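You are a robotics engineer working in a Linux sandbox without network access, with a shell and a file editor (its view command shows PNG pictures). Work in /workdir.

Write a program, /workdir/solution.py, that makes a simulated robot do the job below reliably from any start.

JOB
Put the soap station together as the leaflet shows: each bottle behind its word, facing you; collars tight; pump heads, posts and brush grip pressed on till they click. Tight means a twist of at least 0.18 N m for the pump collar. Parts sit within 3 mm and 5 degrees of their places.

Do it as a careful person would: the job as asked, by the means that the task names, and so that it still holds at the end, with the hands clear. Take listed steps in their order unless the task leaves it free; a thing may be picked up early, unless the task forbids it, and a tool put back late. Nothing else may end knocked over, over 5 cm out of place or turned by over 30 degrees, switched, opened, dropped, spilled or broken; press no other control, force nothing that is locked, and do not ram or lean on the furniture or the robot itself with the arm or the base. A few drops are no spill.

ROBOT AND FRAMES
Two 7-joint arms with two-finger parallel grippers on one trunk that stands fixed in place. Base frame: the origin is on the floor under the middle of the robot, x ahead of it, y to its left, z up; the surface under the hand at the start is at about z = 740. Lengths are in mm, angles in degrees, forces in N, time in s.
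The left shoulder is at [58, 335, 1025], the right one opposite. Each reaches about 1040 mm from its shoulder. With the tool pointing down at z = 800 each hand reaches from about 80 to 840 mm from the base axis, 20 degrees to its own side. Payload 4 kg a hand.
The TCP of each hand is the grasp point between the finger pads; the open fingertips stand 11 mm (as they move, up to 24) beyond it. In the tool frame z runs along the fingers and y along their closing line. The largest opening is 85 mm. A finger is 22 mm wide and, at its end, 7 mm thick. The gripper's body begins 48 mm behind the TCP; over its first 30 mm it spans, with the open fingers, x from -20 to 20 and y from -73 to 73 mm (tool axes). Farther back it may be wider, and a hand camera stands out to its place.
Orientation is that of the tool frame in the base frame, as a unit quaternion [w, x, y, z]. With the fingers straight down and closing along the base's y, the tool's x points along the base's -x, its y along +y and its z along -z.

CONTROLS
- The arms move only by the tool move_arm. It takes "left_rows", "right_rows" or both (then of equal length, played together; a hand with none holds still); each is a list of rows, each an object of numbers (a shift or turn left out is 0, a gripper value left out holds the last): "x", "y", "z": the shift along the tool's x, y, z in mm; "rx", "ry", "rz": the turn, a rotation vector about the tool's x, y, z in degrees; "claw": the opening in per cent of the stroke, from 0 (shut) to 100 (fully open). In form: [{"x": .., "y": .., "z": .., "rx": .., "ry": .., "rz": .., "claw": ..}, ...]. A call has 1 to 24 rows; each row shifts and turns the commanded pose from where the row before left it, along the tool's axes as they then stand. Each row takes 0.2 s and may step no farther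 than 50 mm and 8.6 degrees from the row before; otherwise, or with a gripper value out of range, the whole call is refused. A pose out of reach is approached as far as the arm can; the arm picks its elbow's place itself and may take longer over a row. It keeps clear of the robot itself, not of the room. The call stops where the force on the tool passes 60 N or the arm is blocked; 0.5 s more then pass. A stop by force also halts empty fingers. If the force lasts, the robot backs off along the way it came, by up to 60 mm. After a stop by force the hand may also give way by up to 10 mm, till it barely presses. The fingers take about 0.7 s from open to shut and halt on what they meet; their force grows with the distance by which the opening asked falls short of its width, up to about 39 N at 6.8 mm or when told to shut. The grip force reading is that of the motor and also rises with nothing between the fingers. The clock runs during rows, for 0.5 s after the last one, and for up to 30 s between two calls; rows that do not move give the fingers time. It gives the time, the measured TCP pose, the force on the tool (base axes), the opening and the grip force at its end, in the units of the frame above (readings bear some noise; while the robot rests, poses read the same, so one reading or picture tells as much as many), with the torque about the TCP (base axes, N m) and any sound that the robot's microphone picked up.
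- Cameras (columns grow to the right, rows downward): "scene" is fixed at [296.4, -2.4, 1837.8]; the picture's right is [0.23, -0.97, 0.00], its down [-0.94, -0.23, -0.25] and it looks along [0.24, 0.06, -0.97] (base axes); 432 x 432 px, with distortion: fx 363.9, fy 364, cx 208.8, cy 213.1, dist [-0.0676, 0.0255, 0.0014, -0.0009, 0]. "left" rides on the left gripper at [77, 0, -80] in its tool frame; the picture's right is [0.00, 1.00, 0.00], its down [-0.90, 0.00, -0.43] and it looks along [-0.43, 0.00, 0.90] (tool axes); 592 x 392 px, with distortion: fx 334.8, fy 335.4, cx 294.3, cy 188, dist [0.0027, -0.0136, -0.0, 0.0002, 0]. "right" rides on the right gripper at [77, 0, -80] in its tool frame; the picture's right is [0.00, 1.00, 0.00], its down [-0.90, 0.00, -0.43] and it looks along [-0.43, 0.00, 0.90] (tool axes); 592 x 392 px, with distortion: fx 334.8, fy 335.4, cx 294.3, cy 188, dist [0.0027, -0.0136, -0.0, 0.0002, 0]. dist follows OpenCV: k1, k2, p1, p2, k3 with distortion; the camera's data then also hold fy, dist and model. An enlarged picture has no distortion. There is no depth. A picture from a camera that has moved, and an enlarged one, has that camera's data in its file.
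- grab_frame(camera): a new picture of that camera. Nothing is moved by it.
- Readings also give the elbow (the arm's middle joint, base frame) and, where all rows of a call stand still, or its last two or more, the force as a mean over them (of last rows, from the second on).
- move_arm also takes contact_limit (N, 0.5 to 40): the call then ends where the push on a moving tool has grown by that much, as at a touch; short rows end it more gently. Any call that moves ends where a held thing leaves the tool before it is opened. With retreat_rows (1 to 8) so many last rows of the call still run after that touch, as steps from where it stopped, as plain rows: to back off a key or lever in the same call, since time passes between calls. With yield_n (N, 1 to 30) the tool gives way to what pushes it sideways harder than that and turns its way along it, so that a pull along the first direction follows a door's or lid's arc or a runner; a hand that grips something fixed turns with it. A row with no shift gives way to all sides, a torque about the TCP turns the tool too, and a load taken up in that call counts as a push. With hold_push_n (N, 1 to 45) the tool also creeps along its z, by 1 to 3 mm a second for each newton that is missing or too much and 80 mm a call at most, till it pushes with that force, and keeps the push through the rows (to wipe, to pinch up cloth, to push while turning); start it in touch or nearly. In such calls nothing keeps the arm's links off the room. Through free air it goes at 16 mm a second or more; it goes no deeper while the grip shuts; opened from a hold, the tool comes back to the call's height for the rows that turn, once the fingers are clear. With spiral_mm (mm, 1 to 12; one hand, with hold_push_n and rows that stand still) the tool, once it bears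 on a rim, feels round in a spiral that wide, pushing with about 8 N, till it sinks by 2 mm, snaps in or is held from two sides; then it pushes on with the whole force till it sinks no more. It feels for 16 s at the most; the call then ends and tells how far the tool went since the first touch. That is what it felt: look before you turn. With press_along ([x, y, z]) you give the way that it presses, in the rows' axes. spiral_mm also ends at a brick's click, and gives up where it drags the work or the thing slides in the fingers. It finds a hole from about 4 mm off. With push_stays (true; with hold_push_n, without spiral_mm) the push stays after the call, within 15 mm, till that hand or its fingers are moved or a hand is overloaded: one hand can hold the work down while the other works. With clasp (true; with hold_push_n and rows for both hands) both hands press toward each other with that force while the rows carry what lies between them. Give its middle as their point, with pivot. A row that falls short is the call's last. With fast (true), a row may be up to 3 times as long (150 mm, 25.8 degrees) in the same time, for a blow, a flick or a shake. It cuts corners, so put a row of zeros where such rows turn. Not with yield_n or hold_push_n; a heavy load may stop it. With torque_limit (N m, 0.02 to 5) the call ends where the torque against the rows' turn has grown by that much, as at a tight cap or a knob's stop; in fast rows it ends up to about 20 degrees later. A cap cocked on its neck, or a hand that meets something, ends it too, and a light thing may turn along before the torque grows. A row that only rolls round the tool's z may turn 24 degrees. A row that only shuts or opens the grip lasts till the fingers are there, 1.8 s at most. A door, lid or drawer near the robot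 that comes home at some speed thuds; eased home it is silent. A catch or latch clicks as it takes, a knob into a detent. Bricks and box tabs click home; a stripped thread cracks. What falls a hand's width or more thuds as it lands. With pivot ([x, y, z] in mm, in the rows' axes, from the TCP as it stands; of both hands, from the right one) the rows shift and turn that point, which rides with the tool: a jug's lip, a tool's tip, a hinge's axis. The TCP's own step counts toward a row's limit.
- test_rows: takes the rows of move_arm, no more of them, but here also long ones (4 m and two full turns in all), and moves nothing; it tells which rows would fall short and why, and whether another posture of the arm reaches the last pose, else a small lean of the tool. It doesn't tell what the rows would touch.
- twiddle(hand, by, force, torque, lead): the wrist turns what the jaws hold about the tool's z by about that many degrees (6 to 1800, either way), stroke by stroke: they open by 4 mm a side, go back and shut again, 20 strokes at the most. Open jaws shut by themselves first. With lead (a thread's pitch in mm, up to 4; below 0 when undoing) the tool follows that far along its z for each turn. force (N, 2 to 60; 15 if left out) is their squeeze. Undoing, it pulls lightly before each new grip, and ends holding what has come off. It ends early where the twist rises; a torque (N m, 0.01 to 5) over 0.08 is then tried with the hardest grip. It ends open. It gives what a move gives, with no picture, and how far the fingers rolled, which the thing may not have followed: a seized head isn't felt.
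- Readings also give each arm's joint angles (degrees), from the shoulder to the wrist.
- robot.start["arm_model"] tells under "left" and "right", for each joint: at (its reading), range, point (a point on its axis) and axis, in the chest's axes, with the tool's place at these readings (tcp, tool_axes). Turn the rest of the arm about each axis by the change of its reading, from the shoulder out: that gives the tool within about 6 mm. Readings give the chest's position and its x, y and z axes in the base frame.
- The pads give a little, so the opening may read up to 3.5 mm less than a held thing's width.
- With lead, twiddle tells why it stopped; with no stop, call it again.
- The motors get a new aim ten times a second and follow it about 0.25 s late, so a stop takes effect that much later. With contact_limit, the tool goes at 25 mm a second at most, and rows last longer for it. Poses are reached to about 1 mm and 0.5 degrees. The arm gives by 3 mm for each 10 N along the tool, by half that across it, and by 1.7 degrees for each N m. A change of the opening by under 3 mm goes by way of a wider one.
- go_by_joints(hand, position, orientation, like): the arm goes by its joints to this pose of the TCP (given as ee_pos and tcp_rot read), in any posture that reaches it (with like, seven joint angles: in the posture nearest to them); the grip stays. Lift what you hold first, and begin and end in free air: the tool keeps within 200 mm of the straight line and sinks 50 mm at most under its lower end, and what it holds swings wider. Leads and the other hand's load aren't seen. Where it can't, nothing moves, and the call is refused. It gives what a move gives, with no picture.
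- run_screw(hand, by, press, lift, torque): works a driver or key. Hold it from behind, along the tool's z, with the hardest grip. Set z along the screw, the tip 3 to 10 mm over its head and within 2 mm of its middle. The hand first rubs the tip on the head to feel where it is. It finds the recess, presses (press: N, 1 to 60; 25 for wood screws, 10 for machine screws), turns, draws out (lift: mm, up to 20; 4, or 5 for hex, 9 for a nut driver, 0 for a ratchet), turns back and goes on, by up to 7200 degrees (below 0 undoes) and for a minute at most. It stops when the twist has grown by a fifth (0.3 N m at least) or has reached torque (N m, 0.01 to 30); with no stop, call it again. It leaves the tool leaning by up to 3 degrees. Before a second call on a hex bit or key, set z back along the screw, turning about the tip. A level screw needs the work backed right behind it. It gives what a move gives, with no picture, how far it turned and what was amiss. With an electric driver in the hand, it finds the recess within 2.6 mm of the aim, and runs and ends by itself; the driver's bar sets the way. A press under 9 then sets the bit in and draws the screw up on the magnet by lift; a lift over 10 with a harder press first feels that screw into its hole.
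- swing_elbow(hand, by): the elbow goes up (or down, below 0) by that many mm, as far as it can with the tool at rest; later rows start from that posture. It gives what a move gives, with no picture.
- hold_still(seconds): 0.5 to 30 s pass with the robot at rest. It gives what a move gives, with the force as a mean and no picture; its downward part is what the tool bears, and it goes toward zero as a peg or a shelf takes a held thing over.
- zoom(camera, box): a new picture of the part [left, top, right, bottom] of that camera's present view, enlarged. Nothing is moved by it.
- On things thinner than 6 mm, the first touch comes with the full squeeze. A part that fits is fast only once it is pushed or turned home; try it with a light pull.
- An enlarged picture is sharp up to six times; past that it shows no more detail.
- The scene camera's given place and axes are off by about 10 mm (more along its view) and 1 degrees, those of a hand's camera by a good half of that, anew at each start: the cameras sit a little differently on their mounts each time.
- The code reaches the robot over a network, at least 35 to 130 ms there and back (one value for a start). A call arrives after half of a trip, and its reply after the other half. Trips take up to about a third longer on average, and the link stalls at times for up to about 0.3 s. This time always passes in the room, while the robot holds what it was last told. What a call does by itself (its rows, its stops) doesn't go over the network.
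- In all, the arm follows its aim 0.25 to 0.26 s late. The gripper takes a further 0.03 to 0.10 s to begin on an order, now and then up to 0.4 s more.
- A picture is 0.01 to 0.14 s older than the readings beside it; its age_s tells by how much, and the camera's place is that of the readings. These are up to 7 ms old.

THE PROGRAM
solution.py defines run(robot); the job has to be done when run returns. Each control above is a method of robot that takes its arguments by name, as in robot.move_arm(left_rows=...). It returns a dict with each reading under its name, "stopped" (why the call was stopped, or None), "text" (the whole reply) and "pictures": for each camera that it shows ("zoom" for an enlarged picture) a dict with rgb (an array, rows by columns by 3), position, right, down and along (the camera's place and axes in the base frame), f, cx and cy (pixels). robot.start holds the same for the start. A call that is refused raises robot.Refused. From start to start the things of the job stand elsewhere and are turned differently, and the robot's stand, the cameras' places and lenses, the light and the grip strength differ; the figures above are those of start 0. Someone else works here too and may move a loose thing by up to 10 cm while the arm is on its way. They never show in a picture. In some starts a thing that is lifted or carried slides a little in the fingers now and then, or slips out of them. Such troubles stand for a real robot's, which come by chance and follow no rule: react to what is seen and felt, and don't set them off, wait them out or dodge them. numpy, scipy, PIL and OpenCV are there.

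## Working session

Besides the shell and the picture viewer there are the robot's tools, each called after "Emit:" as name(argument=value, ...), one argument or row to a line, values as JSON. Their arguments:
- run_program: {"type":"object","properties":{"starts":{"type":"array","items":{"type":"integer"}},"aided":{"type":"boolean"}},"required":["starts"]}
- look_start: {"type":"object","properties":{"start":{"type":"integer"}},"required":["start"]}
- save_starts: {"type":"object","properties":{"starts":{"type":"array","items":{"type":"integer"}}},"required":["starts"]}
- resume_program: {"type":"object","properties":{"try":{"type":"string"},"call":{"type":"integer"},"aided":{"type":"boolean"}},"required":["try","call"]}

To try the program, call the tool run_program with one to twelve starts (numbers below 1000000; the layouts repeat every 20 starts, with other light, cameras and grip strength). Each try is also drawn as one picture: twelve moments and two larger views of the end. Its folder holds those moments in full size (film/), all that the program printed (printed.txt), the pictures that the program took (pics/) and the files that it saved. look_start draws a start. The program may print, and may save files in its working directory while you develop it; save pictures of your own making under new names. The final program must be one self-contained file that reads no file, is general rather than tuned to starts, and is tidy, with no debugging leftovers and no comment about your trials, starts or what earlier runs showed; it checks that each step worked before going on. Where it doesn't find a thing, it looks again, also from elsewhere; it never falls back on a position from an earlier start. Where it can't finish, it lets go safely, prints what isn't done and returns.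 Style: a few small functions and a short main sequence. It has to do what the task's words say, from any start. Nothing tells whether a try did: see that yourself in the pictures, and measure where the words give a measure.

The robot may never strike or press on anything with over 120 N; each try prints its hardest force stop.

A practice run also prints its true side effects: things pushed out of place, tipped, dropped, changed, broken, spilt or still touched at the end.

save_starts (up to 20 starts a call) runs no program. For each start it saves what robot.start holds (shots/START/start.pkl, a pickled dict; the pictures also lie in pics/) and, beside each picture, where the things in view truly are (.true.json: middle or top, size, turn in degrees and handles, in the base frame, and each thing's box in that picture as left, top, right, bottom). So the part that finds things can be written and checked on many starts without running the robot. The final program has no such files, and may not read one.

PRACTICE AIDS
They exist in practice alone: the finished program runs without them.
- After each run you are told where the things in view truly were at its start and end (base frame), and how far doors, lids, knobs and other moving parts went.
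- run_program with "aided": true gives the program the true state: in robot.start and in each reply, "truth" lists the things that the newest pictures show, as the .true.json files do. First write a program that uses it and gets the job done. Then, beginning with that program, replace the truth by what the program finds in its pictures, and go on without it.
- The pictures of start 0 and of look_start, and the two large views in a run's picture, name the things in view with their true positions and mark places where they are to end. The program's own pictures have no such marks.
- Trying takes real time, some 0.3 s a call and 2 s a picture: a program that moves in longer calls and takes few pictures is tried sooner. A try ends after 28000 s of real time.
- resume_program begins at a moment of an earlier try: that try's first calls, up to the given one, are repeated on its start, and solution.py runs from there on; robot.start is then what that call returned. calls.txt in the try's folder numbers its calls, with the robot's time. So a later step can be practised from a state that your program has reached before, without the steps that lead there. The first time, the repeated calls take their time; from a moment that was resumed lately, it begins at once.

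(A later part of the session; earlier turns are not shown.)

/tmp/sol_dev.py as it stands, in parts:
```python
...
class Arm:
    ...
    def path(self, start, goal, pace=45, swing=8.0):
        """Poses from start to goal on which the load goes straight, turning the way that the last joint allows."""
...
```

View /workdir/runs/042_start697/film.png

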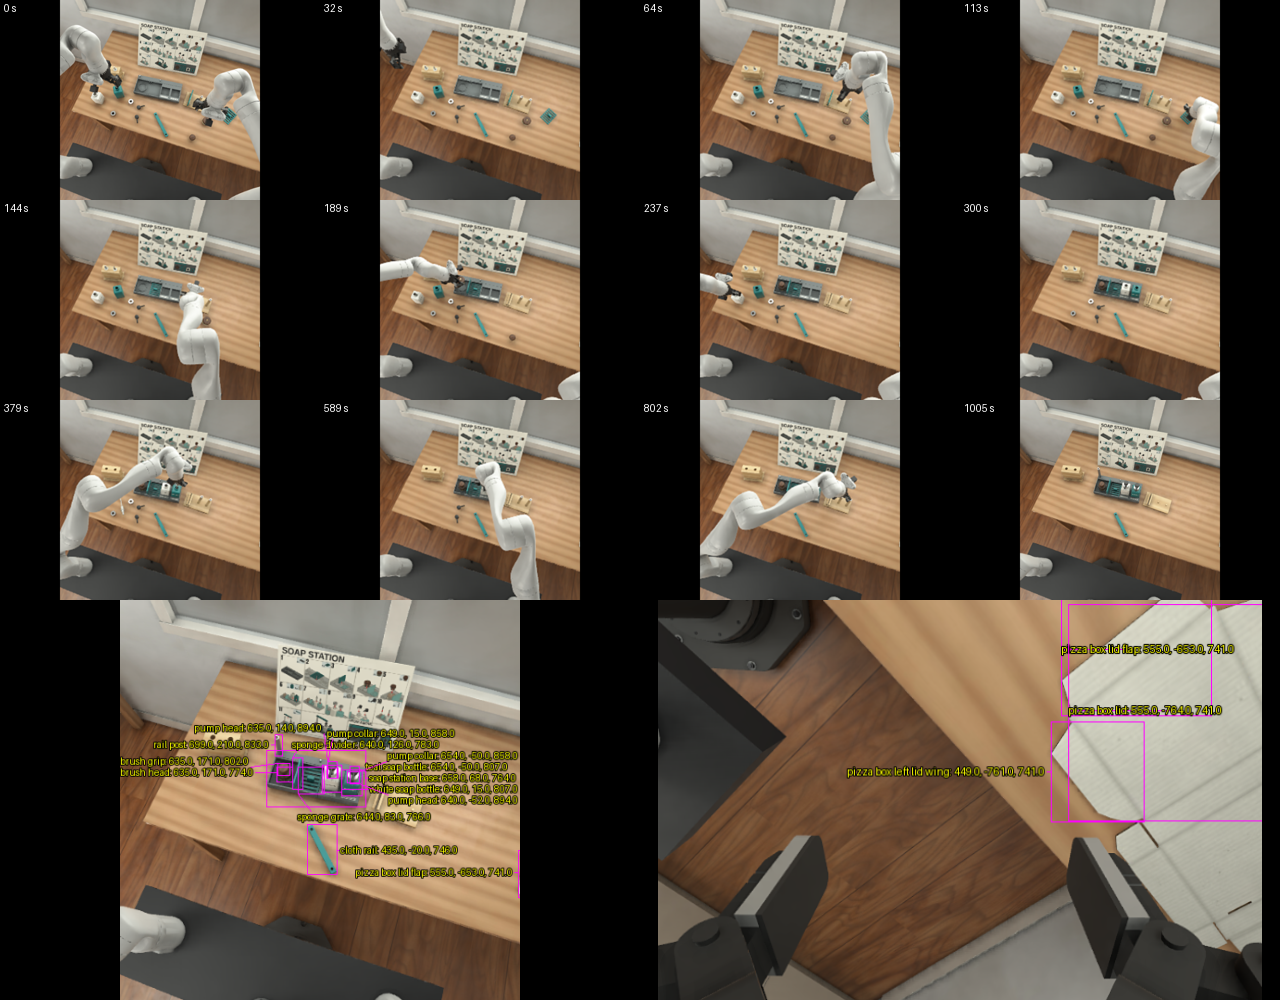

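View /workdir/runs/042_start693/film.png

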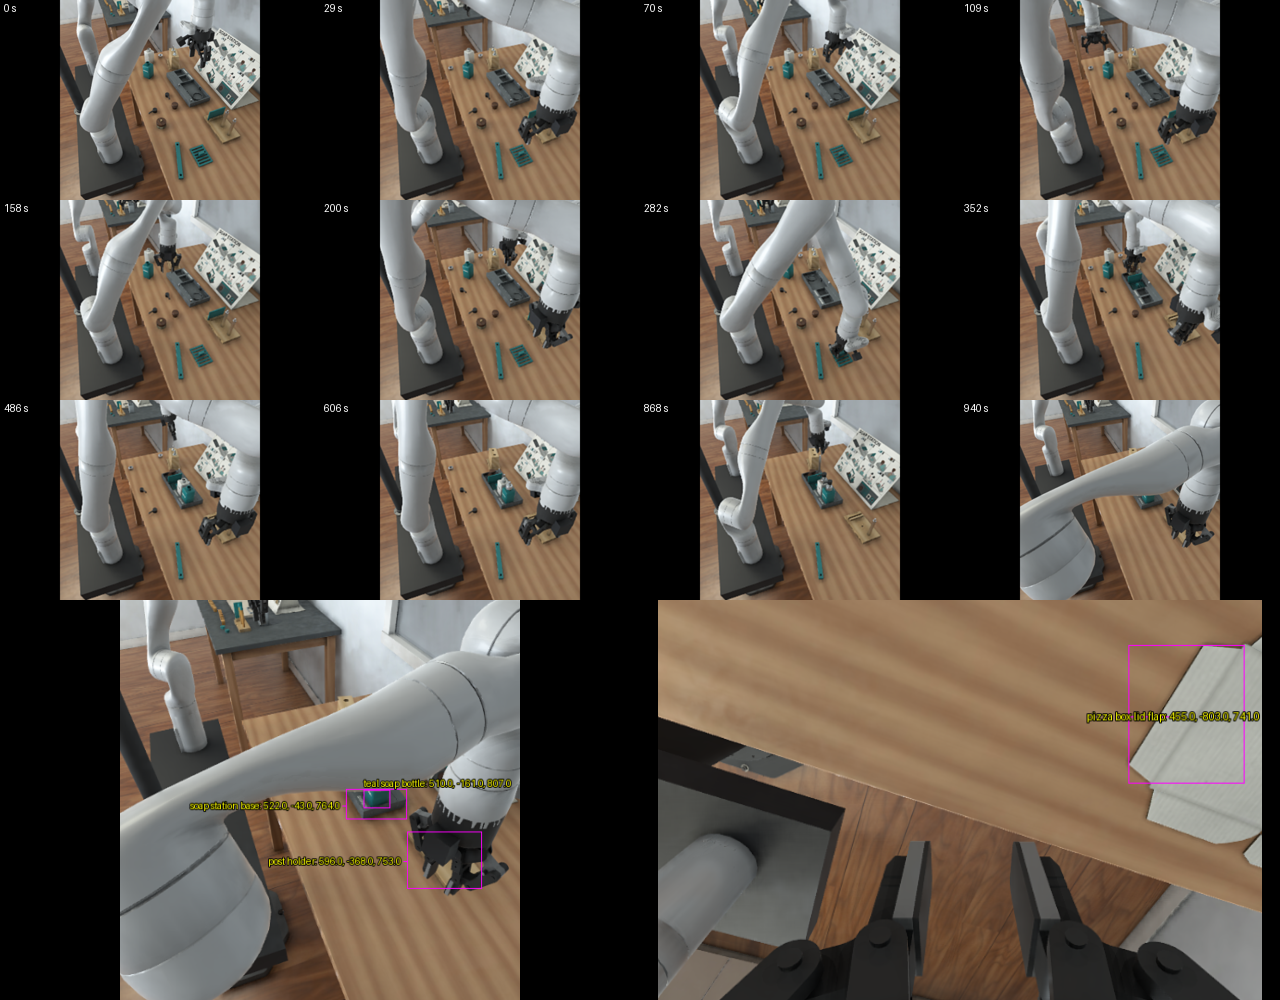

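```bash
cd /workdir && md5sum solution.py && cat /tmp/sheet.py; W=296 H=196 N=5 python /tmp/sheet.py runs/042_start697 400 800 1 /tmp/m1.png; ls runs/042_start693/pics | grep png | tail -14 | tr '\n' ' '
```

```text
7391342077550a4fabda2722dda8f6bf  solution.py
import sys,glob,os
from PIL import Image,ImageDraw
d=sys.argv[1]; a=int(sys.argv[2]); b=int(sys.argv[3]); step=int(sys.argv[4]) if len(sys.argv)>4 else 1
fs=[f for f in sorted(glob.glob(d+'/pics/*.png')) if a<=int(os.path.basename(f).split('_')[0])<=b][::step]
W,H=int(os.environ.get('W',197)),int(os.environ.get('H',131)); n=int(os.environ.get('N',8))
im=Image.new('RGB',(W*n,H*((len(fs)+n-1)//n)))
for i,f in enumerate(fs):
    p=Image.open(f).convert('RGB'); p.thumbnail((W,H)); im.paste(p,(i%n*W,i//n*H)); ImageDraw.Draw(im).text((i%n*W,i//n*H),os.path.basename(f)[:-4],fill=(255,255,0))
im.save(sys.argv[5] if len(sys.argv)>5 else '/tmp/m.png'); print(len(fs),im.size)
20 (1480, 784)
478_right.png 485_right.png 488_right.png 494_right.png 499_right.png 503_right.png 507_right.png 517_right.png 524_right.png 527_right.png 537_right.png 544_right.png 549_right.png 555_right.png 
```

View /tmp/m1.png

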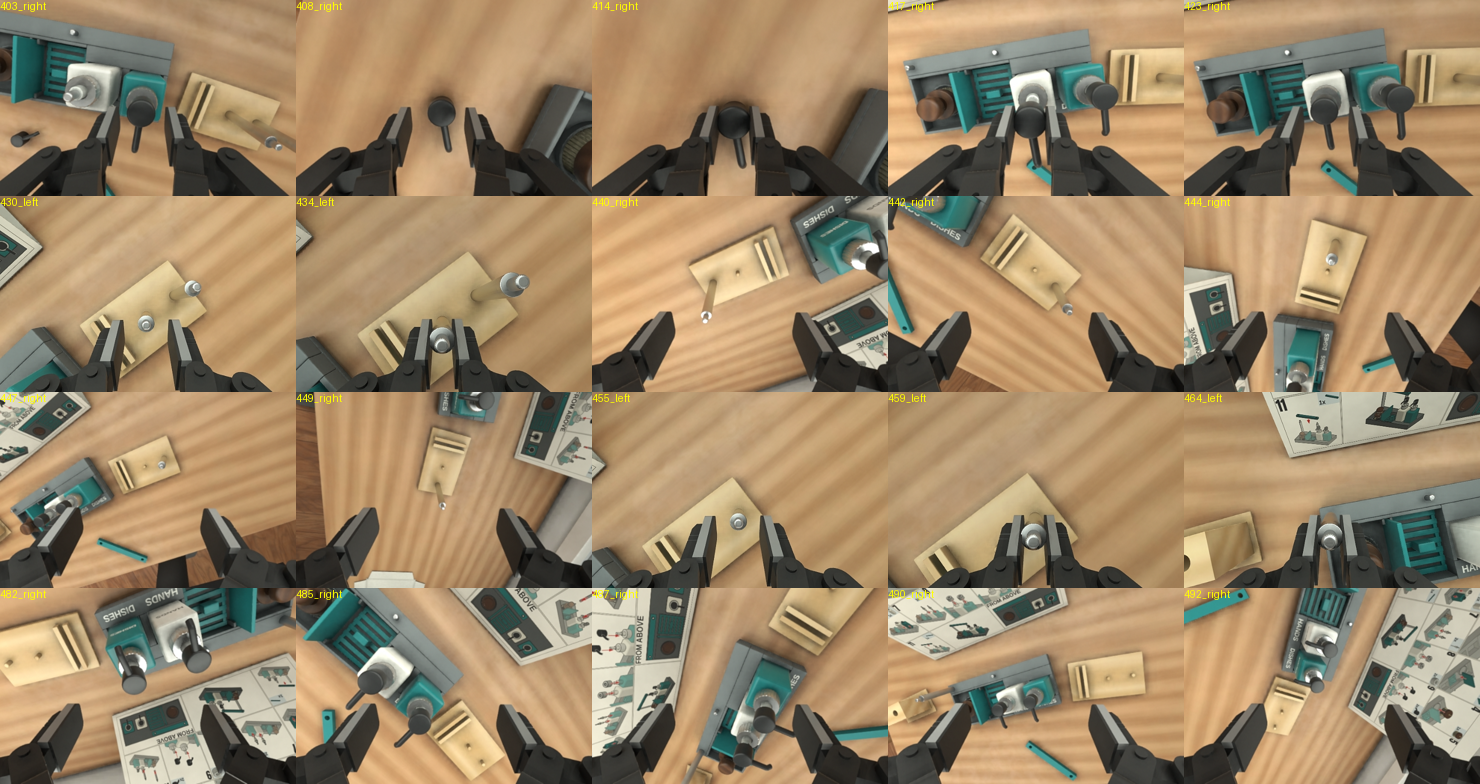

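```bash
cd /workdir; W=444 H=294 N=3 python /tmp/sheet.py runs/042_start693 517 800 1 /tmp/m1.png
```

```text
7 (1332, 882)
```

View /tmp/m1.png

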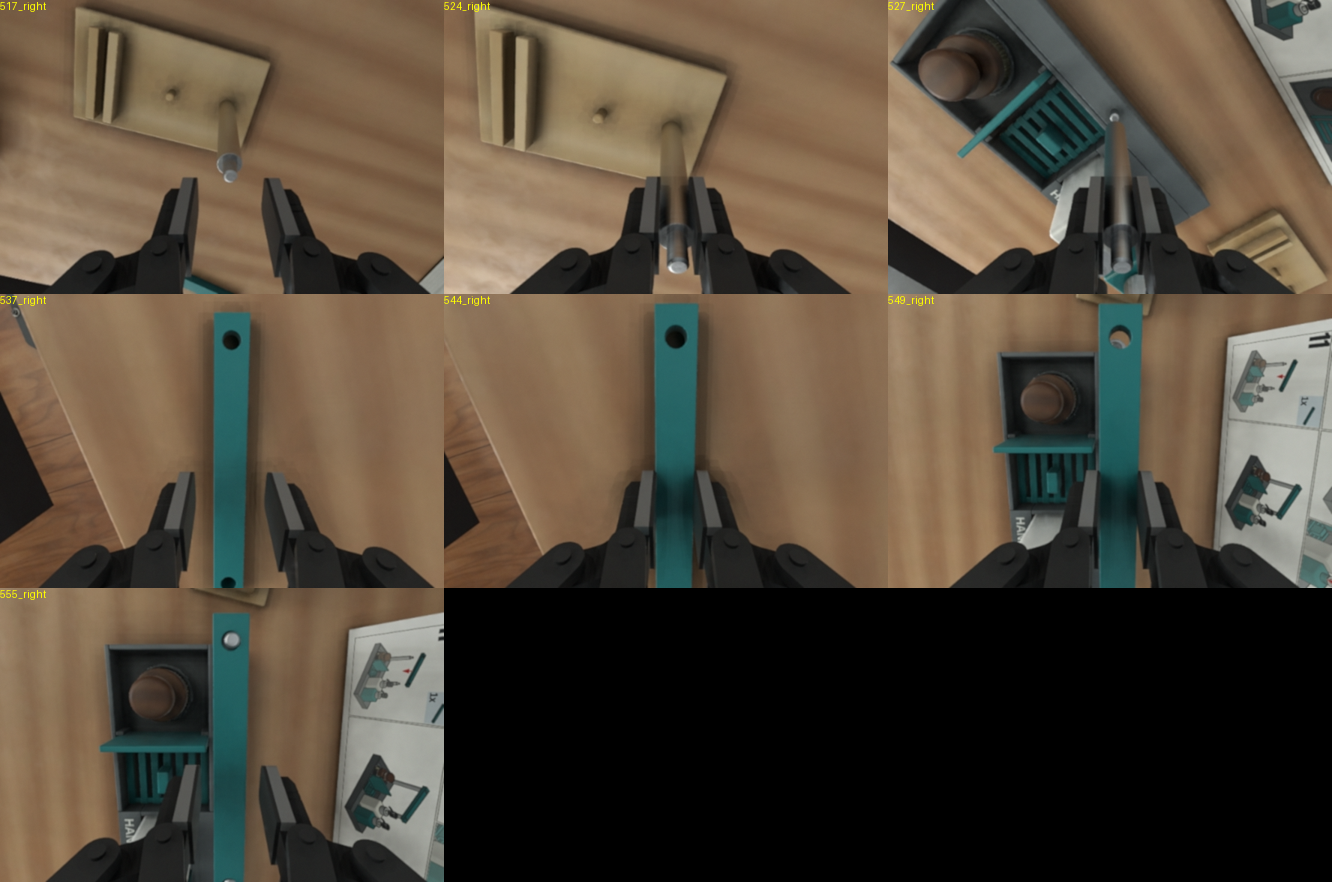

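```bash
cd /workdir; W=370 H=245 N=3 python /tmp/sheet.py runs/042_start693 478 507 1 /tmp/m1.png
```

```text
7 (1110, 735)
```

View /tmp/m1.png

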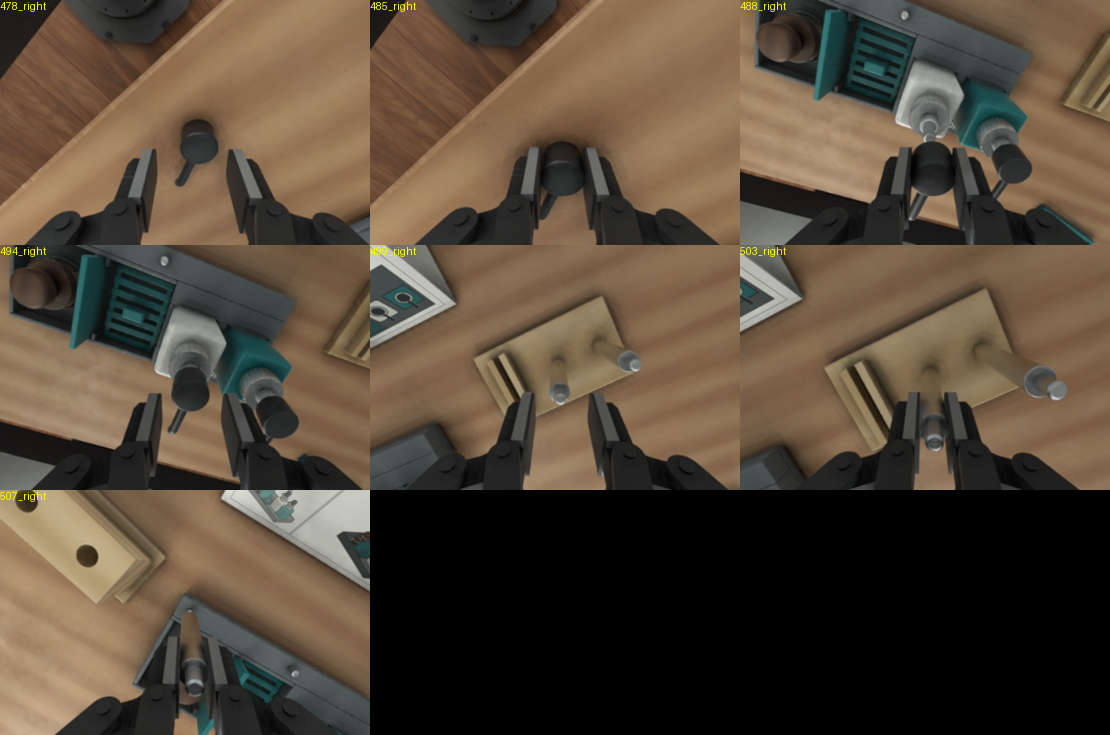

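Emit:
run_program(
  starts=[700,701,702,703,704,705,706,707,708,709],
  aided=false,
)

```text
start 700: the program ran to its end; ended at 799 s after 416 calls; force stops 0; side effects: none; picture: runs/043_start700/film.png
truly, at the start (base frame, mm): soap station base middle [623.0, 30.0, 764.0], turned -90.0 degrees; white soap bottle middle [574.0, 335.0, 795.0], turned 15.0 degrees; pump insert middle [679.0, 325.0, 810.0], turned 97.0 degrees; teal soap bottle middle [463.0, 220.0, 795.0], turned -170.0 degrees; pump insert middle [687.0, 265.0, 810.0], turned 97.0 degrees; sponge divider middle [601.0, -188.0, 783.0], turned -94.0 degrees; sponge grate middle [510.0, -423.0, 754.0], turned -113.0 degrees; brush head middle [408.0, 51.0, 762.0], turned 24.0 degrees; cloth rail middle [413.0, -363.0, 746.0], turned 82.0 degrees; pump collar middle [639.0, 431.0, 749.0], turned -13.0 degrees; pump head middle [429.0, -166.0, 749.0], turned 79.0 degrees; rail post middle [597.0, -248.0, 811.0], turned 86.0 degrees; pump collar middle [573.0, 224.0, 749.0], turned 167.0 degrees; pump head middle [425.0, 346.0, 749.0], turned -5.0 degrees; rail post middle [593.0, -301.0, 811.0], turned 86.0 degrees; brush grip middle [735.0, 64.0, 756.0], turned 121.0 degrees
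truly, at the end (base frame, mm): soap station base middle [623.0, 30.0, 764.0], turned -90.0 degrees; white soap bottle middle [611.0, -21.0, 807.0], turned -90.0 degrees; teal soap bottle middle [610.0, -88.0, 807.0], turned -90.0 degrees; pump insert middle [611.0, -22.0, 836.0], turned 79.0 degrees; sponge divider middle [609.0, 90.0, 783.0], turned -90.0 degrees; sponge grate middle [611.0, 46.0, 766.0], turned -90.0 degrees; brush head middle [611.0, 135.0, 774.0], turned 43.0 degrees; cloth rail middle [675.0, 99.0, 885.0], turned 90.0 degrees; pump collar middle [610.0, -88.0, 858.0], turned -54.0 degrees; pump head middle [596.0, -22.0, 894.0], turned -90.0 degrees; rail post middle [675.0, 28.0, 833.0], turned 114.0 degrees; pump collar middle [611.0, -21.0, 858.0], turned 166.0 degrees; pump head middle [596.0, -88.0, 894.0], turned -90.0 degrees; rail post middle [675.0, 168.0, 833.0], turned 116.0 degrees; brush grip middle [611.0, 135.0, 802.0], turned 84.0 degrees; pizza box lid flap middle [555.0, -703.0, 741.0], turned to 0.0 degrees (shut 90.0, open 0.0)
truly, parts that move: pizza box lid flap turns from 90 (shut) to 0 (open) degrees: 0 at the start, 0 to 0 on the way, 0 at the end

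start 701: the program ran to its end; ended at 813 s after 406 calls; force stops 0; side effects: none; picture: runs/043_start701/film.png
truly, at the start (base frame, mm): soap station base middle [554.0, 12.0, 764.0], turned -93.0 degrees; white soap bottle middle [353.0, 459.0, 795.0], turned -76.0 degrees; pump insert middle [563.0, 367.0, 810.0], turned 90.0 degrees; teal soap bottle middle [452.0, 297.0, 795.0], turned 45.0 degrees; pump insert middle [563.0, 307.0, 810.0], turned 90.0 degrees; sponge divider middle [510.0, -196.0, 783.0], turned -99.0 degrees; sponge grate middle [463.0, -458.0, 754.0], turned -154.0 degrees; brush head middle [322.0, 6.0, 762.0], turned 82.0 degrees; cloth rail middle [384.0, -98.0, 746.0], turned 161.0 degrees; pump collar middle [691.0, 216.0, 749.0], turned 149.0 degrees; pump head middle [439.0, 97.0, 749.0], turned 133.0 degrees; rail post middle [500.0, -255.0, 811.0], turned 81.0 degrees; pump collar middle [325.0, 322.0, 749.0], turned -130.0 degrees; pump head middle [443.0, 177.0, 749.0], turned 10.0 degrees; rail post middle [491.0, -308.0, 811.0], turned 81.0 degrees; brush grip middle [583.0, -388.0, 756.0], turned 50.0 degrees
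truly, at the end (base frame, mm): soap station base middle [554.0, 12.0, 764.0], turned -93.0 degrees; white soap bottle middle [539.0, -39.0, 807.0], turned -91.0 degrees; teal soap bottle middle [536.0, -105.0, 807.0], turned -91.0 degrees; sponge divider middle [543.0, 72.0, 783.0], turned -92.0 degrees; sponge grate middle [542.0, 29.0, 766.0], turned -92.0 degrees; brush head middle [547.0, 117.0, 774.0], turned 116.0 degrees; cloth rail middle [609.0, 77.0, 885.0], turned 88.0 degrees; pump collar middle [536.0, -105.0, 858.0], turned 94.0 degrees; pump head middle [525.0, -39.0, 894.0], turned -93.0 degrees; rail post middle [606.0, 8.0, 833.0], turned 106.0 degrees; pump collar middle [539.0, -39.0, 858.0], turned -175.0 degrees; pump head middle [522.0, -105.0, 894.0], turned -92.0 degrees; rail post middle [612.0, 148.0, 833.0], turned 88.0 degrees; brush grip middle [547.0, 117.0, 802.0], turned 97.0 degrees; pizza box lid flap middle [455.0, -703.0, 741.0], turned to 0.0 degrees (shut 90.0, open 0.0); pump holder middle [563.0, 336.0, 788.0], turned -90.0 degrees
truly, parts that move: pizza box lid flap turns from 90 (shut) to 0 (open) degrees: 0 at the start, 0 to 0 on the way, 0 at the end

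start 702: the program ran to its end; ended at 803 s after 402 calls; force stops 0; side effects: none; picture: runs/043_start702/film.png
truly, at the start (base frame, mm): soap station base middle [523.0, -19.0, 764.0], turned -90.0 degrees; white soap bottle middle [512.0, 372.0, 795.0], turned -108.0 degrees; pump insert middle [616.0, 309.0, 810.0], turned 125.0 degrees; teal soap bottle middle [336.0, 176.0, 795.0], turned -35.0 degrees; pump insert middle [651.0, 260.0, 810.0], turned 125.0 degrees; sponge divider middle [502.0, -244.0, 783.0], turned -106.0 degrees; sponge grate middle [474.0, -460.0, 754.0], turned 106.0 degrees; brush head middle [372.0, -262.0, 762.0], turned 97.0 degrees; cloth rail middle [371.0, -20.0, 746.0], turned -60.0 degrees; pump collar middle [278.0, -26.0, 749.0], turned -6.0 degrees; pump head middle [417.0, 170.0, 749.0], turned -6.0 degrees; rail post middle [486.0, -302.0, 811.0], turned 74.0 degrees; pump collar middle [288.0, -170.0, 749.0], turned 148.0 degrees; pump head middle [334.0, 101.0, 749.0], turned -68.0 degrees; rail post middle [471.0, -353.0, 811.0], turned 74.0 degrees; brush grip middle [330.0, -386.0, 756.0], turned -69.0 degrees
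truly, at the end (base frame, mm): soap station base middle [523.0, -19.0, 764.0], turned -90.0 degrees; white soap bottle middle [509.0, -72.0, 807.0], turned -90.0 degrees; pump insert middle [512.0, -137.0, 836.0], turned 80.0 degrees; teal soap bottle middle [511.0, -136.0, 807.0], turned -90.0 degrees; pump insert middle [510.0, -72.0, 836.0], turned 79.0 degrees; sponge divider middle [510.0, 40.0, 783.0], turned -90.0 degrees; sponge grate middle [511.0, -4.0, 766.0], turned 90.0 degrees; brush head middle [510.0, 85.0, 774.0], turned 133.0 degrees; cloth rail middle [576.0, 49.0, 885.0], turned -90.0 degrees; pump collar middle [511.0, -136.0, 858.0], turned -44.0 degrees; pump head middle [495.0, -72.0, 894.0], turned -89.0 degrees; rail post middle [575.0, -21.0, 833.0], turned 104.0 degrees; pump collar middle [509.0, -72.0, 858.0], turned 160.0 degrees; pump head middle [497.0, -137.0, 894.0], turned -89.0 degrees; rail post middle [575.0, 119.0, 833.0], turned 84.0 degrees; brush grip middle [510.0, 85.0, 802.0], turned 22.0 degrees

start 703: the program ran to its end; ended at 955 s after 504 calls; force stops 0; side effects: none; picture: runs/043_start703/film.png
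truly, at the start (base frame, mm): soap station base middle [549.0, 114.0, 764.0], turned 79.0 degrees; white soap bottle middle [441.0, 507.0, 795.0], turned -60.0 degrees; pump insert middle [646.0, 444.0, 810.0], turned 88.0 degrees; teal soap bottle middle [523.0, 336.0, 795.0], turned -93.0 degrees; pump insert middle [643.0, 384.0, 810.0], turned 88.0 degrees; sponge divider middle [519.0, -108.0, 783.0], turned -92.0 degrees; sponge grate middle [391.0, -361.0, 754.0], turned 156.0 degrees; brush head middle [404.0, 57.0, 762.0], turned -113.0 degrees; cloth rail middle [355.0, -183.0, 746.0], turned -107.0 degrees; pump collar middle [551.0, 414.0, 749.0], turned 73.0 degrees; pump head middle [376.0, 465.0, 749.0], turned -2.0 degrees; rail post middle [517.0, -168.0, 811.0], turned 88.0 degrees; pump collar middle [381.0, -16.0, 749.0], turned 129.0 degrees; pump head middle [339.0, 366.0, 749.0], turned 160.0 degrees; rail post middle [515.0, -221.0, 811.0], turned 88.0 degrees; brush grip middle [388.0, 177.0, 756.0], turned -166.0 degrees
truly, at the end (base frame, mm): soap station base middle [546.0, 116.0, 764.0], turned -90.0 degrees; white soap bottle middle [534.0, 63.0, 807.0], turned -90.0 degrees; teal soap bottle middle [533.0, -1.0, 807.0], turned -90.0 degrees; sponge divider middle [532.0, 175.0, 783.0], turned -90.0 degrees; sponge grate middle [534.0, 131.0, 766.0], turned 90.0 degrees; brush head middle [535.0, 220.0, 774.0], turned -81.0 degrees; cloth rail middle [599.0, 183.0, 885.0], turned -90.0 degrees; rail post middle [599.0, 253.0, 833.0], turned 138.0 degrees; rail post middle [598.0, 113.0, 833.0], turned 120.0 degrees; brush grip middle [535.0, 220.0, 802.0], turned -142.0 degrees; pizza box lid flap middle [505.0, -603.0,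 741.0], turned to 0.0 degrees (shut 90.0, open 0.0); pizza box left lid wing middle [399.0, -711.0, 741.0], turned to 0.0 degrees (shut 90.0, open 0.0); pizza box lid middle [505.0, -714.0, 741.0], turned to 0.0 degrees (shut 90.0, open 0.0); pump holder middle [645.0, 414.0, 788.0], turned -92.0 degrees; pizza box left back ear middle [389.0, -831.0, 741.0], turned to 0.0 degrees (shut 90.0, open 0.0)
truly, parts that move: pizza box lid flap turns from 90 (shut) to 0 (open) degrees: 0 at the start, 0 to 0 on the way, 0 at the end; pizza box left lid wing turns from 90 (shut) to 0 (open) degrees: 0 at the start, 0 to 0 on the way, 0 at the end; pizza box lid turns from 90 (shut) to 0 (open) degrees: 0 at the start, 0 to 0 on the way, 0 at the end; pizza box left back ear turns from 90 (shut) to 0 (open) degrees: 0 at the start, 0 to 0 on the way, 0 at the end

start 704: the program ran to its end; ended at 837 s after 450 calls; force stops 0; side effects: none; picture: runs/043_start704/film.png
truly, at the start (base frame, mm): soap station base middle [532.0, -63.0, 764.0], turned 91.0 degrees; white soap bottle middle [446.0, 358.0, 795.0], turned -51.0 degrees; pump insert middle [521.0, 208.0, 810.0], turned 88.0 degrees; teal soap bottle middle [418.0, 156.0, 795.0], turned -10.0 degrees; pump insert middle [518.0, 148.0, 810.0], turned 88.0 degrees; sponge divider middle [599.0, -302.0, 783.0], turned -83.0 degrees; sponge grate middle [544.0, -569.0, 754.0], turned 120.0 degrees; brush head middle [364.0, -226.0, 762.0], turned 153.0 degrees; cloth rail middle [308.0, -383.0, 746.0], turned -85.0 degrees; pump collar middle [314.0, 10.0, 749.0], turned 49.0 degrees; pump head middle [362.0, -72.0, 749.0], turned -95.0 degrees; rail post middle [607.0,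 -361.0, 811.0], turned 97.0 degrees; pump collar middle [310.0, 352.0, 749.0], turned 42.0 degrees; pump head middle [389.0, 37.0, 749.0], turned 61.0 degrees; rail post middle [613.0, -414.0, 811.0], turned 97.0 degrees; brush grip middle [378.0, -350.0, 756.0], turned 74.0 degrees
truly, at the end (base frame, mm): soap station base middle [533.0, -102.0, 764.0], turned -90.0 degrees; white soap bottle middle [520.0, -154.0, 807.0], turned -90.0 degrees; pump insert middle [520.0, -154.0, 836.0], turned 61.0 degrees; teal soap bottle middle [519.0, -220.0, 807.0], turned -92.0 degrees; pump insert middle [519.0, -220.0, 836.0], turned 53.0 degrees; sponge divider middle [519.0, -42.0, 783.0], turned -90.0 degrees; sponge grate middle [520.0, -86.0, 766.0], turned 89.0 degrees; brush head middle [520.0, 3.0, 774.0], turned 162.0 degrees; cloth rail middle [585.0, -35.0, 885.0], turned -90.0 degrees; pump collar middle [519.0, -220.0, 858.0], turned 8.0 degrees; pump head middle [504.0, -220.0, 894.0], turned -90.0 degrees; rail post middle [586.0, 35.0, 833.0], turned 149.0 degrees; pump collar middle [520.0, -154.0, 858.0], turned -20.0 degrees; pump head middle [505.0, -154.0, 894.0], turned -90.0 degrees; rail post middle [585.0, -105.0, 833.0], turned 126.0 degrees; brush grip middle [520.0, 3.0, 802.0], turned 97.0 degrees
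truly, parts that move: pizza box lid flap turns from 90 (shut) to 0 (open) degrees: 0 at the start, 0 to 0 on the way, 0 at the end

start 705: the program ran to its end; ended at 784 s after 414 calls; force stops 0; side effects: none; picture: runs/043_start705/film.png
truly, at the start (base frame, mm): soap station base middle [598.0, -48.0, 764.0], turned -93.0 degrees; white soap bottle middle [386.0, 325.0, 795.0], turned -65.0 degrees; pump insert middle [596.0, 237.0, 810.0], turned 109.0 degrees; teal soap bottle middle [437.0, 224.0, 795.0], turned 82.0 degrees; pump insert middle [615.0, 181.0, 810.0], turned 109.0 degrees; sponge divider middle [603.0, -250.0, 783.0], turned -89.0 degrees; sponge grate middle [379.0, -464.0, 754.0], turned -42.0 degrees; brush head middle [500.0, -455.0, 762.0], turned 99.0 degrees; cloth rail middle [422.0, -273.0, 746.0], turned 167.0 degrees; pump collar middle [646.0, 348.0, 749.0], turned -152.0 degrees; pump head middle [357.0, 64.0, 749.0], turned 174.0 degrees; rail post middle [604.0, -310.0, 811.0], turned 91.0 degrees; pump collar middle [482.0, 90.0, 749.0], turned -73.0 degrees; pump head middle [344.0, 199.0, 749.0], turned 90.0 degrees; rail post middle [605.0, -363.0, 811.0], turned 91.0 degrees; brush grip middle [468.0, -131.0, 756.0], turned 172.0 degrees
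truly, at the end (base frame, mm): soap station base middle [598.0, -48.0, 764.0], turned -93.0 degrees; white soap bottle middle [581.0, -99.0, 807.0], turned -93.0 degrees; pump insert middle [578.0, -165.0, 836.0], turned 82.0 degrees; teal soap bottle middle [577.0, -165.0, 807.0], turned -93.0 degrees; pump insert middle [581.0, -99.0, 836.0], turned 92.0 degrees; sponge divider middle [588.0, 12.0, 783.0], turned -93.0 degrees; sponge grate middle [586.0, -31.0, 766.0], turned -94.0 degrees; brush head middle [592.0, 59.0, 774.0], turned 142.0 degrees; cloth rail middle [654.0, 17.0, 885.0], turned -93.0 degrees; pump collar middle [581.0, -99.0, 858.0], turned 153.0 degrees; pump collar middle [577.0, -165.0, 858.0], turned -123.0 degrees; brush grip middle [592.0, 59.0, 802.0], turned -179.0 degrees; pizza box lid flap middle [505.0, -753.0, 741.0], turned to 0.0 degrees (shut 90.0, open 0.0); pizza box left lid wing middle [399.0, -861.0, 741.0], turned to 0.0 degrees (shut 90.0, open 0.0); pizza box lid middle [505.0, -864.0, 741.0], turned to 0.0 degrees (shut 90.0, open 0.0)
truly, parts that move: pizza box lid flap turns from 90 (shut) to 0 (open) degrees: 0 at the start, 0 to 0 on the way, 0 at the end; pizza box left lid wing turns from 90 (shut) to 0 (open) degrees: 0 at the start, 0 to 0 on the way, 0 at the end; pizza box lid turns from 90 (shut) to 0 (open) degrees: 0 at the start, 0 to 0 on the way, 0 at the end

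start 706: the program ran to its end; ended at 795 s after 402 calls; force stops 0; side effects: none; picture: runs/043_start706/film.png
truly, at the start (base frame, mm): soap station base middle [618.0, 54.0, 764.0], turned -88.0 degrees; white soap bottle middle [443.0, 435.0, 795.0], turned -173.0 degrees; pump insert middle [664.0, 331.0, 810.0], turned 105.0 degrees; teal soap bottle middle [550.0, 279.0, 795.0], turned -48.0 degrees; pump insert middle [680.0, 273.0, 810.0], turned 105.0 degrees; sponge divider middle [678.0, -209.0, 783.0], turned -78.0 degrees; sponge grate middle [485.0, -381.0, 754.0], turned 135.0 degrees; brush head middle [509.0, -217.0, 762.0], turned -124.0 degrees; cloth rail middle [446.0, 14.0, 746.0], turned 46.0 degrees; pump collar middle [466.0, 172.0, 749.0], turned -99.0 degrees; pump head middle [487.0, 351.0, 749.0], turned -97.0 degrees; rail post middle [691.0, -268.0, 811.0], turned 102.0 degrees; pump collar middle [408.0, 148.0, 749.0], turned 131.0 degrees; pump head middle [737.0, -25.0, 749.0], turned -178.0 degrees; rail post middle [701.0, -320.0, 811.0], turned 102.0 degrees; brush grip middle [740.0, 98.0, 756.0], turned -80.0 degrees
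truly, at the end (base frame, mm): soap station base middle [618.0, 54.0, 764.0], turned -88.0 degrees; white soap bottle middle [608.0, 2.0, 807.0], turned -87.0 degrees; teal soap bottle middle [610.0, -64.0, 807.0], turned -87.0 degrees; sponge divider middle [603.0, 114.0, 783.0], turned -88.0 degrees; sponge grate middle [605.0, 69.0, 766.0], turned 92.0 degrees; brush head middle [602.0, 157.0, 774.0], turned -132.0 degrees; cloth rail middle [667.0, 123.0, 885.0], turned 92.0 degrees; pump collar middle [608.0, 2.0, 858.0], turned -142.0 degrees; pump head middle [595.0, -65.0, 894.0], turned -88.0 degrees; rail post middle [666.0, 194.0, 833.0], turned 154.0 degrees; pump collar middle [610.0, -64.0, 858.0], turned 96.0 degrees; pump head middle [594.0, 1.0, 894.0], turned -89.0 degrees; rail post middle [670.0, 54.0, 833.0], turned 134.0 degrees; brush grip middle [602.0, 157.0, 802.0], turned -102.0 degrees

start 707: the program ran to its end; ended at 816 s after 412 calls; force stops 0; side effects: none; picture: runs/043_start707/film.png
truly, at the start (base frame, mm): soap station base middle [613.0, 0.0, 764.0], turned -92.0 degrees; white soap bottle middle [474.0, 321.0, 795.0], turned 24.0 degrees; pump insert middle [607.0, 276.0, 810.0], turned 85.0 degrees; teal soap bottle middle [459.0, 181.0, 795.0], turned 37.0 degrees; pump insert middle [602.0, 217.0, 810.0], turned 85.0 degrees; sponge divider middle [630.0, -293.0, 783.0], turned -97.0 degrees; sponge grate middle [484.0, -427.0, 754.0], turned 165.0 degrees; brush head middle [418.0, -276.0, 762.0], turned -80.0 degrees; cloth rail middle [394.0, -136.0, 746.0], turned 123.0 degrees; pump collar middle [433.0, 85.0, 749.0], turned -167.0 degrees; pump head middle [394.0, 289.0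, 749.0], turned 118.0 degrees; rail post middle [623.0, -352.0, 811.0], turned 83.0 degrees; pump collar middle [491.0, -241.0, 749.0], turned 13.0 degrees; pump head middle [341.0, 123.0, 749.0], turned -12.0 degrees; rail post middle [616.0, -405.0, 811.0], turned 83.0 degrees; brush grip middle [352.0, -400.0, 756.0], turned 67.0 degrees
truly, at the end (base frame, mm): soap station base middle [613.0, 1.0, 764.0], turned -92.0 degrees; white soap bottle middle [598.0, -51.0, 807.0], turned -91.0 degrees; teal soap bottle middle [596.0, -117.0, 807.0], turned -90.0 degrees; sponge divider middle [601.0, 61.0, 783.0], turned -92.0 degrees; sponge grate middle [601.0, 16.0, 766.0], turned 88.0 degrees; brush head middle [604.0, 107.0, 774.0], turned -68.0 degrees; cloth rail middle [666.0, 67.0, 885.0], turned 88.0 degrees; pump collar middle [598.0, -51.0, 858.0], turned 168.0 degrees; pump head middle [584.0, -50.0, 894.0], turned -92.0 degrees; rail post middle [665.0, -3.0, 833.0], turned 112.0 degrees; pump collar middle [596.0, -117.0, 858.0], turned 14.0 degrees; pump head middle [582.0, -117.0, 894.0], turned -92.0 degrees; rail post middle [668.0, 137.0, 833.0], turned 111.0 degrees; brush grip middle [604.0, 107.0, 802.0], turned 39.0 degrees; pizza box left lid wing middle [399.0, -861.0, 741.0], turned to 0.0 degrees (shut 90.0, open 0.0); post holder middle [624.0, -347.0, 753.0], turned -97.0 degrees
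truly, parts that move: pizza box lid flap turns from 90 (shut) to 0 (open) degrees: 0 at the start, 0 to 0 on the way, 0 at the end; pizza box left lid wing turns from 90 (shut) to 0 (open) degrees: 0 at the start, 0 to 0 on the way, 0 at the end

start 708: the program ran to its end; ended at 829 s after 429 calls; force stops 0; side effects: none; picture: runs/043_start708/film.png
truly, at the start (base frame, mm): soap station base middle [555.0, 153.0, 764.0], turned -92.0 degrees; white soap bottle middle [405.0, 545.0, 795.0], turned -125.0 degrees; pump insert middle [565.0, 461.0, 810.0], turned 98.0 degrees; teal soap bottle middle [386.0, 393.0, 795.0], turned -96.0 degrees; pump insert middle [573.0, 402.0, 810.0], turned 98.0 degrees; sponge divider middle [580.0, -62.0, 783.0], turned -103.0 degrees; sponge grate middle [339.0, -339.0, 754.0], turned -77.0 degrees; brush head middle [394.0, -69.0, 762.0], turned 179.0 degrees; cloth rail middle [281.0, -175.0, 746.0], turned 85.0 degrees; pump collar middle [332.0, 293.0, 749.0], turned 37.0 degrees; pump head middle [474.0, 350.0, 749.0], turned 133.0 degrees; rail post middle [567.0, -120.0, 811.0], turned 77.0 degrees; pump collar middle [308.0, -35.0, 749.0], turned -177.0 degrees; pump head middle [398.0, 316.0, 749.0], turned 139.0 degrees; rail post middle [555.0, -172.0, 811.0], turned 77.0 degrees; brush grip middle [342.0, -135.0, 756.0], turned -15.0 degrees
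truly, at the end (base frame, mm): soap station base middle [555.0, 153.0, 764.0], turned -92.0 degrees; white soap bottle middle [541.0, 101.0, 807.0], turned -92.0 degrees; teal soap bottle middle [539.0, 36.0, 807.0], turned -92.0 degrees; sponge divider middle [544.0, 214.0, 783.0], turned -92.0 degrees; sponge grate middle [543.0, 170.0, 766.0], turned 88.0 degrees; brush head middle [545.0, 258.0, 774.0], turned -135.0 degrees; cloth rail middle [609.0, 219.0, 885.0], turned 88.0 degrees; pump collar middle [541.0, 101.0, 858.0], turned 7.0 degrees; pump head middle [527.0, 102.0, 894.0], turned -92.0 degrees; rail post middle [612.0, 289.0, 833.0], turned 106.0 degrees; pump collar middle [539.0, 36.0, 858.0], turned -146.0 degrees; pump head middle [524.0, 36.0, 894.0], turned -92.0 degrees; rail post middle [607.0, 149.0, 833.0], turned 113.0 degrees; brush grip middle [545.0, 258.0, 802.0], turned 53.0 degrees; pizza box lid flap middle [455.0, -603.0, 741.0], turned to 0.0 degrees (shut 90.0, open 0.0); pizza box left lid wing middle [349.0, -711.0, 741.0], turned to 0.0 degrees (shut 90.0, open 0.0)
truly, parts that move: pizza box lid flap turns from 90 (shut) to 0 (open) degrees: 0 at the start, 0 to 0 on the way, 0 at the end; pizza box left lid wing turns from 90 (shut) to 0 (open) degrees: 0 at the start, 0 to 0 on the way, 0 at the end

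start 709: the program ran to its end; ended at 1311 s after 688 calls; force stops 0; side effects: none; picture: runs/043_start709/film.png
truly, at the start (base frame, mm): soap station base middle [475.0, -22.0, 764.0], turned 178.0 degrees; white soap bottle middle [323.0, 366.0, 795.0], turned -178.0 degrees; pump insert middle [610.0, 189.0, 810.0], turned 89.0 degrees; teal soap bottle middle [498.0, 115.0, 795.0], turned 41.0 degrees; pump insert middle [609.0, 129.0, 810.0], turned 89.0 degrees; sponge divider middle [521.0, -319.0, 783.0], turned -100.0 degrees; sponge grate middle [367.0, -437.0, 754.0], turned 121.0 degrees; brush head middle [505.0, -152.0, 762.0], turned 120.0 degrees; cloth rail middle [297.0, -286.0, 746.0], turned -74.0 degrees; pump collar middle [418.0, 261.0, 749.0], turned -74.0 degrees; pump head middle [297.0, 156.0, 749.0], turned -133.0 degrees; rail post middle [510.0, -378.0, 811.0], turned 80.0 degrees; pump collar middle [286.0, -54.0, 749.0], turned 4.0 degrees; pump head middle [388.0, -155.0, 749.0], turned -163.0 degrees; rail post middle [501.0, -430.0, 811.0], turned 80.0 degrees; brush grip middle [393.0, -263.0, 756.0], turned 154.0 degrees
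truly, at the end (base frame, mm): soap station base middle [462.0, -54.0, 764.0], turned -89.0 degrees; white soap bottle middle [451.0, -107.0, 807.0], turned -89.0 degrees; pump insert middle [450.0, -107.0, 836.0], turned 48.0 degrees; teal soap bottle middle [451.0, -172.0, 807.0], turned -89.0 degrees; pump insert middle [452.0, -171.0, 836.0], turned 58.0 degrees; sponge divider middle [448.0, 7.0, 783.0], turned -89.0 degrees; sponge grate middle [448.0, -38.0, 766.0], turned 91.0 degrees; brush head middle [448.0, 53.0, 774.0], turned -169.0 degrees; cloth rail middle [514.0, 16.0, 885.0], turned -89.0 degrees; pump collar middle [451.0, -107.0, 858.0], turned -110.0 degrees; pump head middle [437.0, -172.0, 894.0], turned -89.0 degrees; rail post middle [512.0, 85.0, 833.0], turned 126.0 degrees; pump collar middle [451.0, -172.0, 858.0], turned -43.0 degrees; pump head middle [436.0, -107.0, 894.0], turned -90.0 degrees; rail post middle [514.0, -55.0, 833.0], turned 154.0 degrees; brush grip middle [448.0, 53.0, 802.0], turned -177.0 degrees
```

```bash
cd /workdir
python - <<'E'
import glob,os
from PIL import Image,ImageDraw
W,H,n=296,196,5
fs=[]
for s in (703,705):
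    f=sorted(glob.glob(f'runs/043_start{s}/pics/*.png'))
    fs+=[(s,f[i]) for i in (-15,-11,-8,-5,-1)]
im=Image.new('RGB',(W*n,H*2+432))
for i,(s,f) in enumerate(fs):
    p=Image.open(f).convert('RGB'); p.thumbnail((W,H)); im.paste(p,(i%n*W,i//n*H)); ImageDraw.Draw(im).text((i%n*W,i//n*H),f'{s} '+os.path.basename(f)[:-4],fill=(255,255,0))
for i,s in enumerate((703,705)):
    im.paste(Image.open(f'runs/043_start{s}/film.png').crop((0,600,640,1000)),(i*700,2*H))
im.save('/tmp/m1.png')
E
W=132 H=87 N=12 python /tmp/sheet.py runs/043_start709 40 900 1 /tmp/m2.png; cat runs/043_start70*/printed.txt
```

```text
130 (1584, 957)
```

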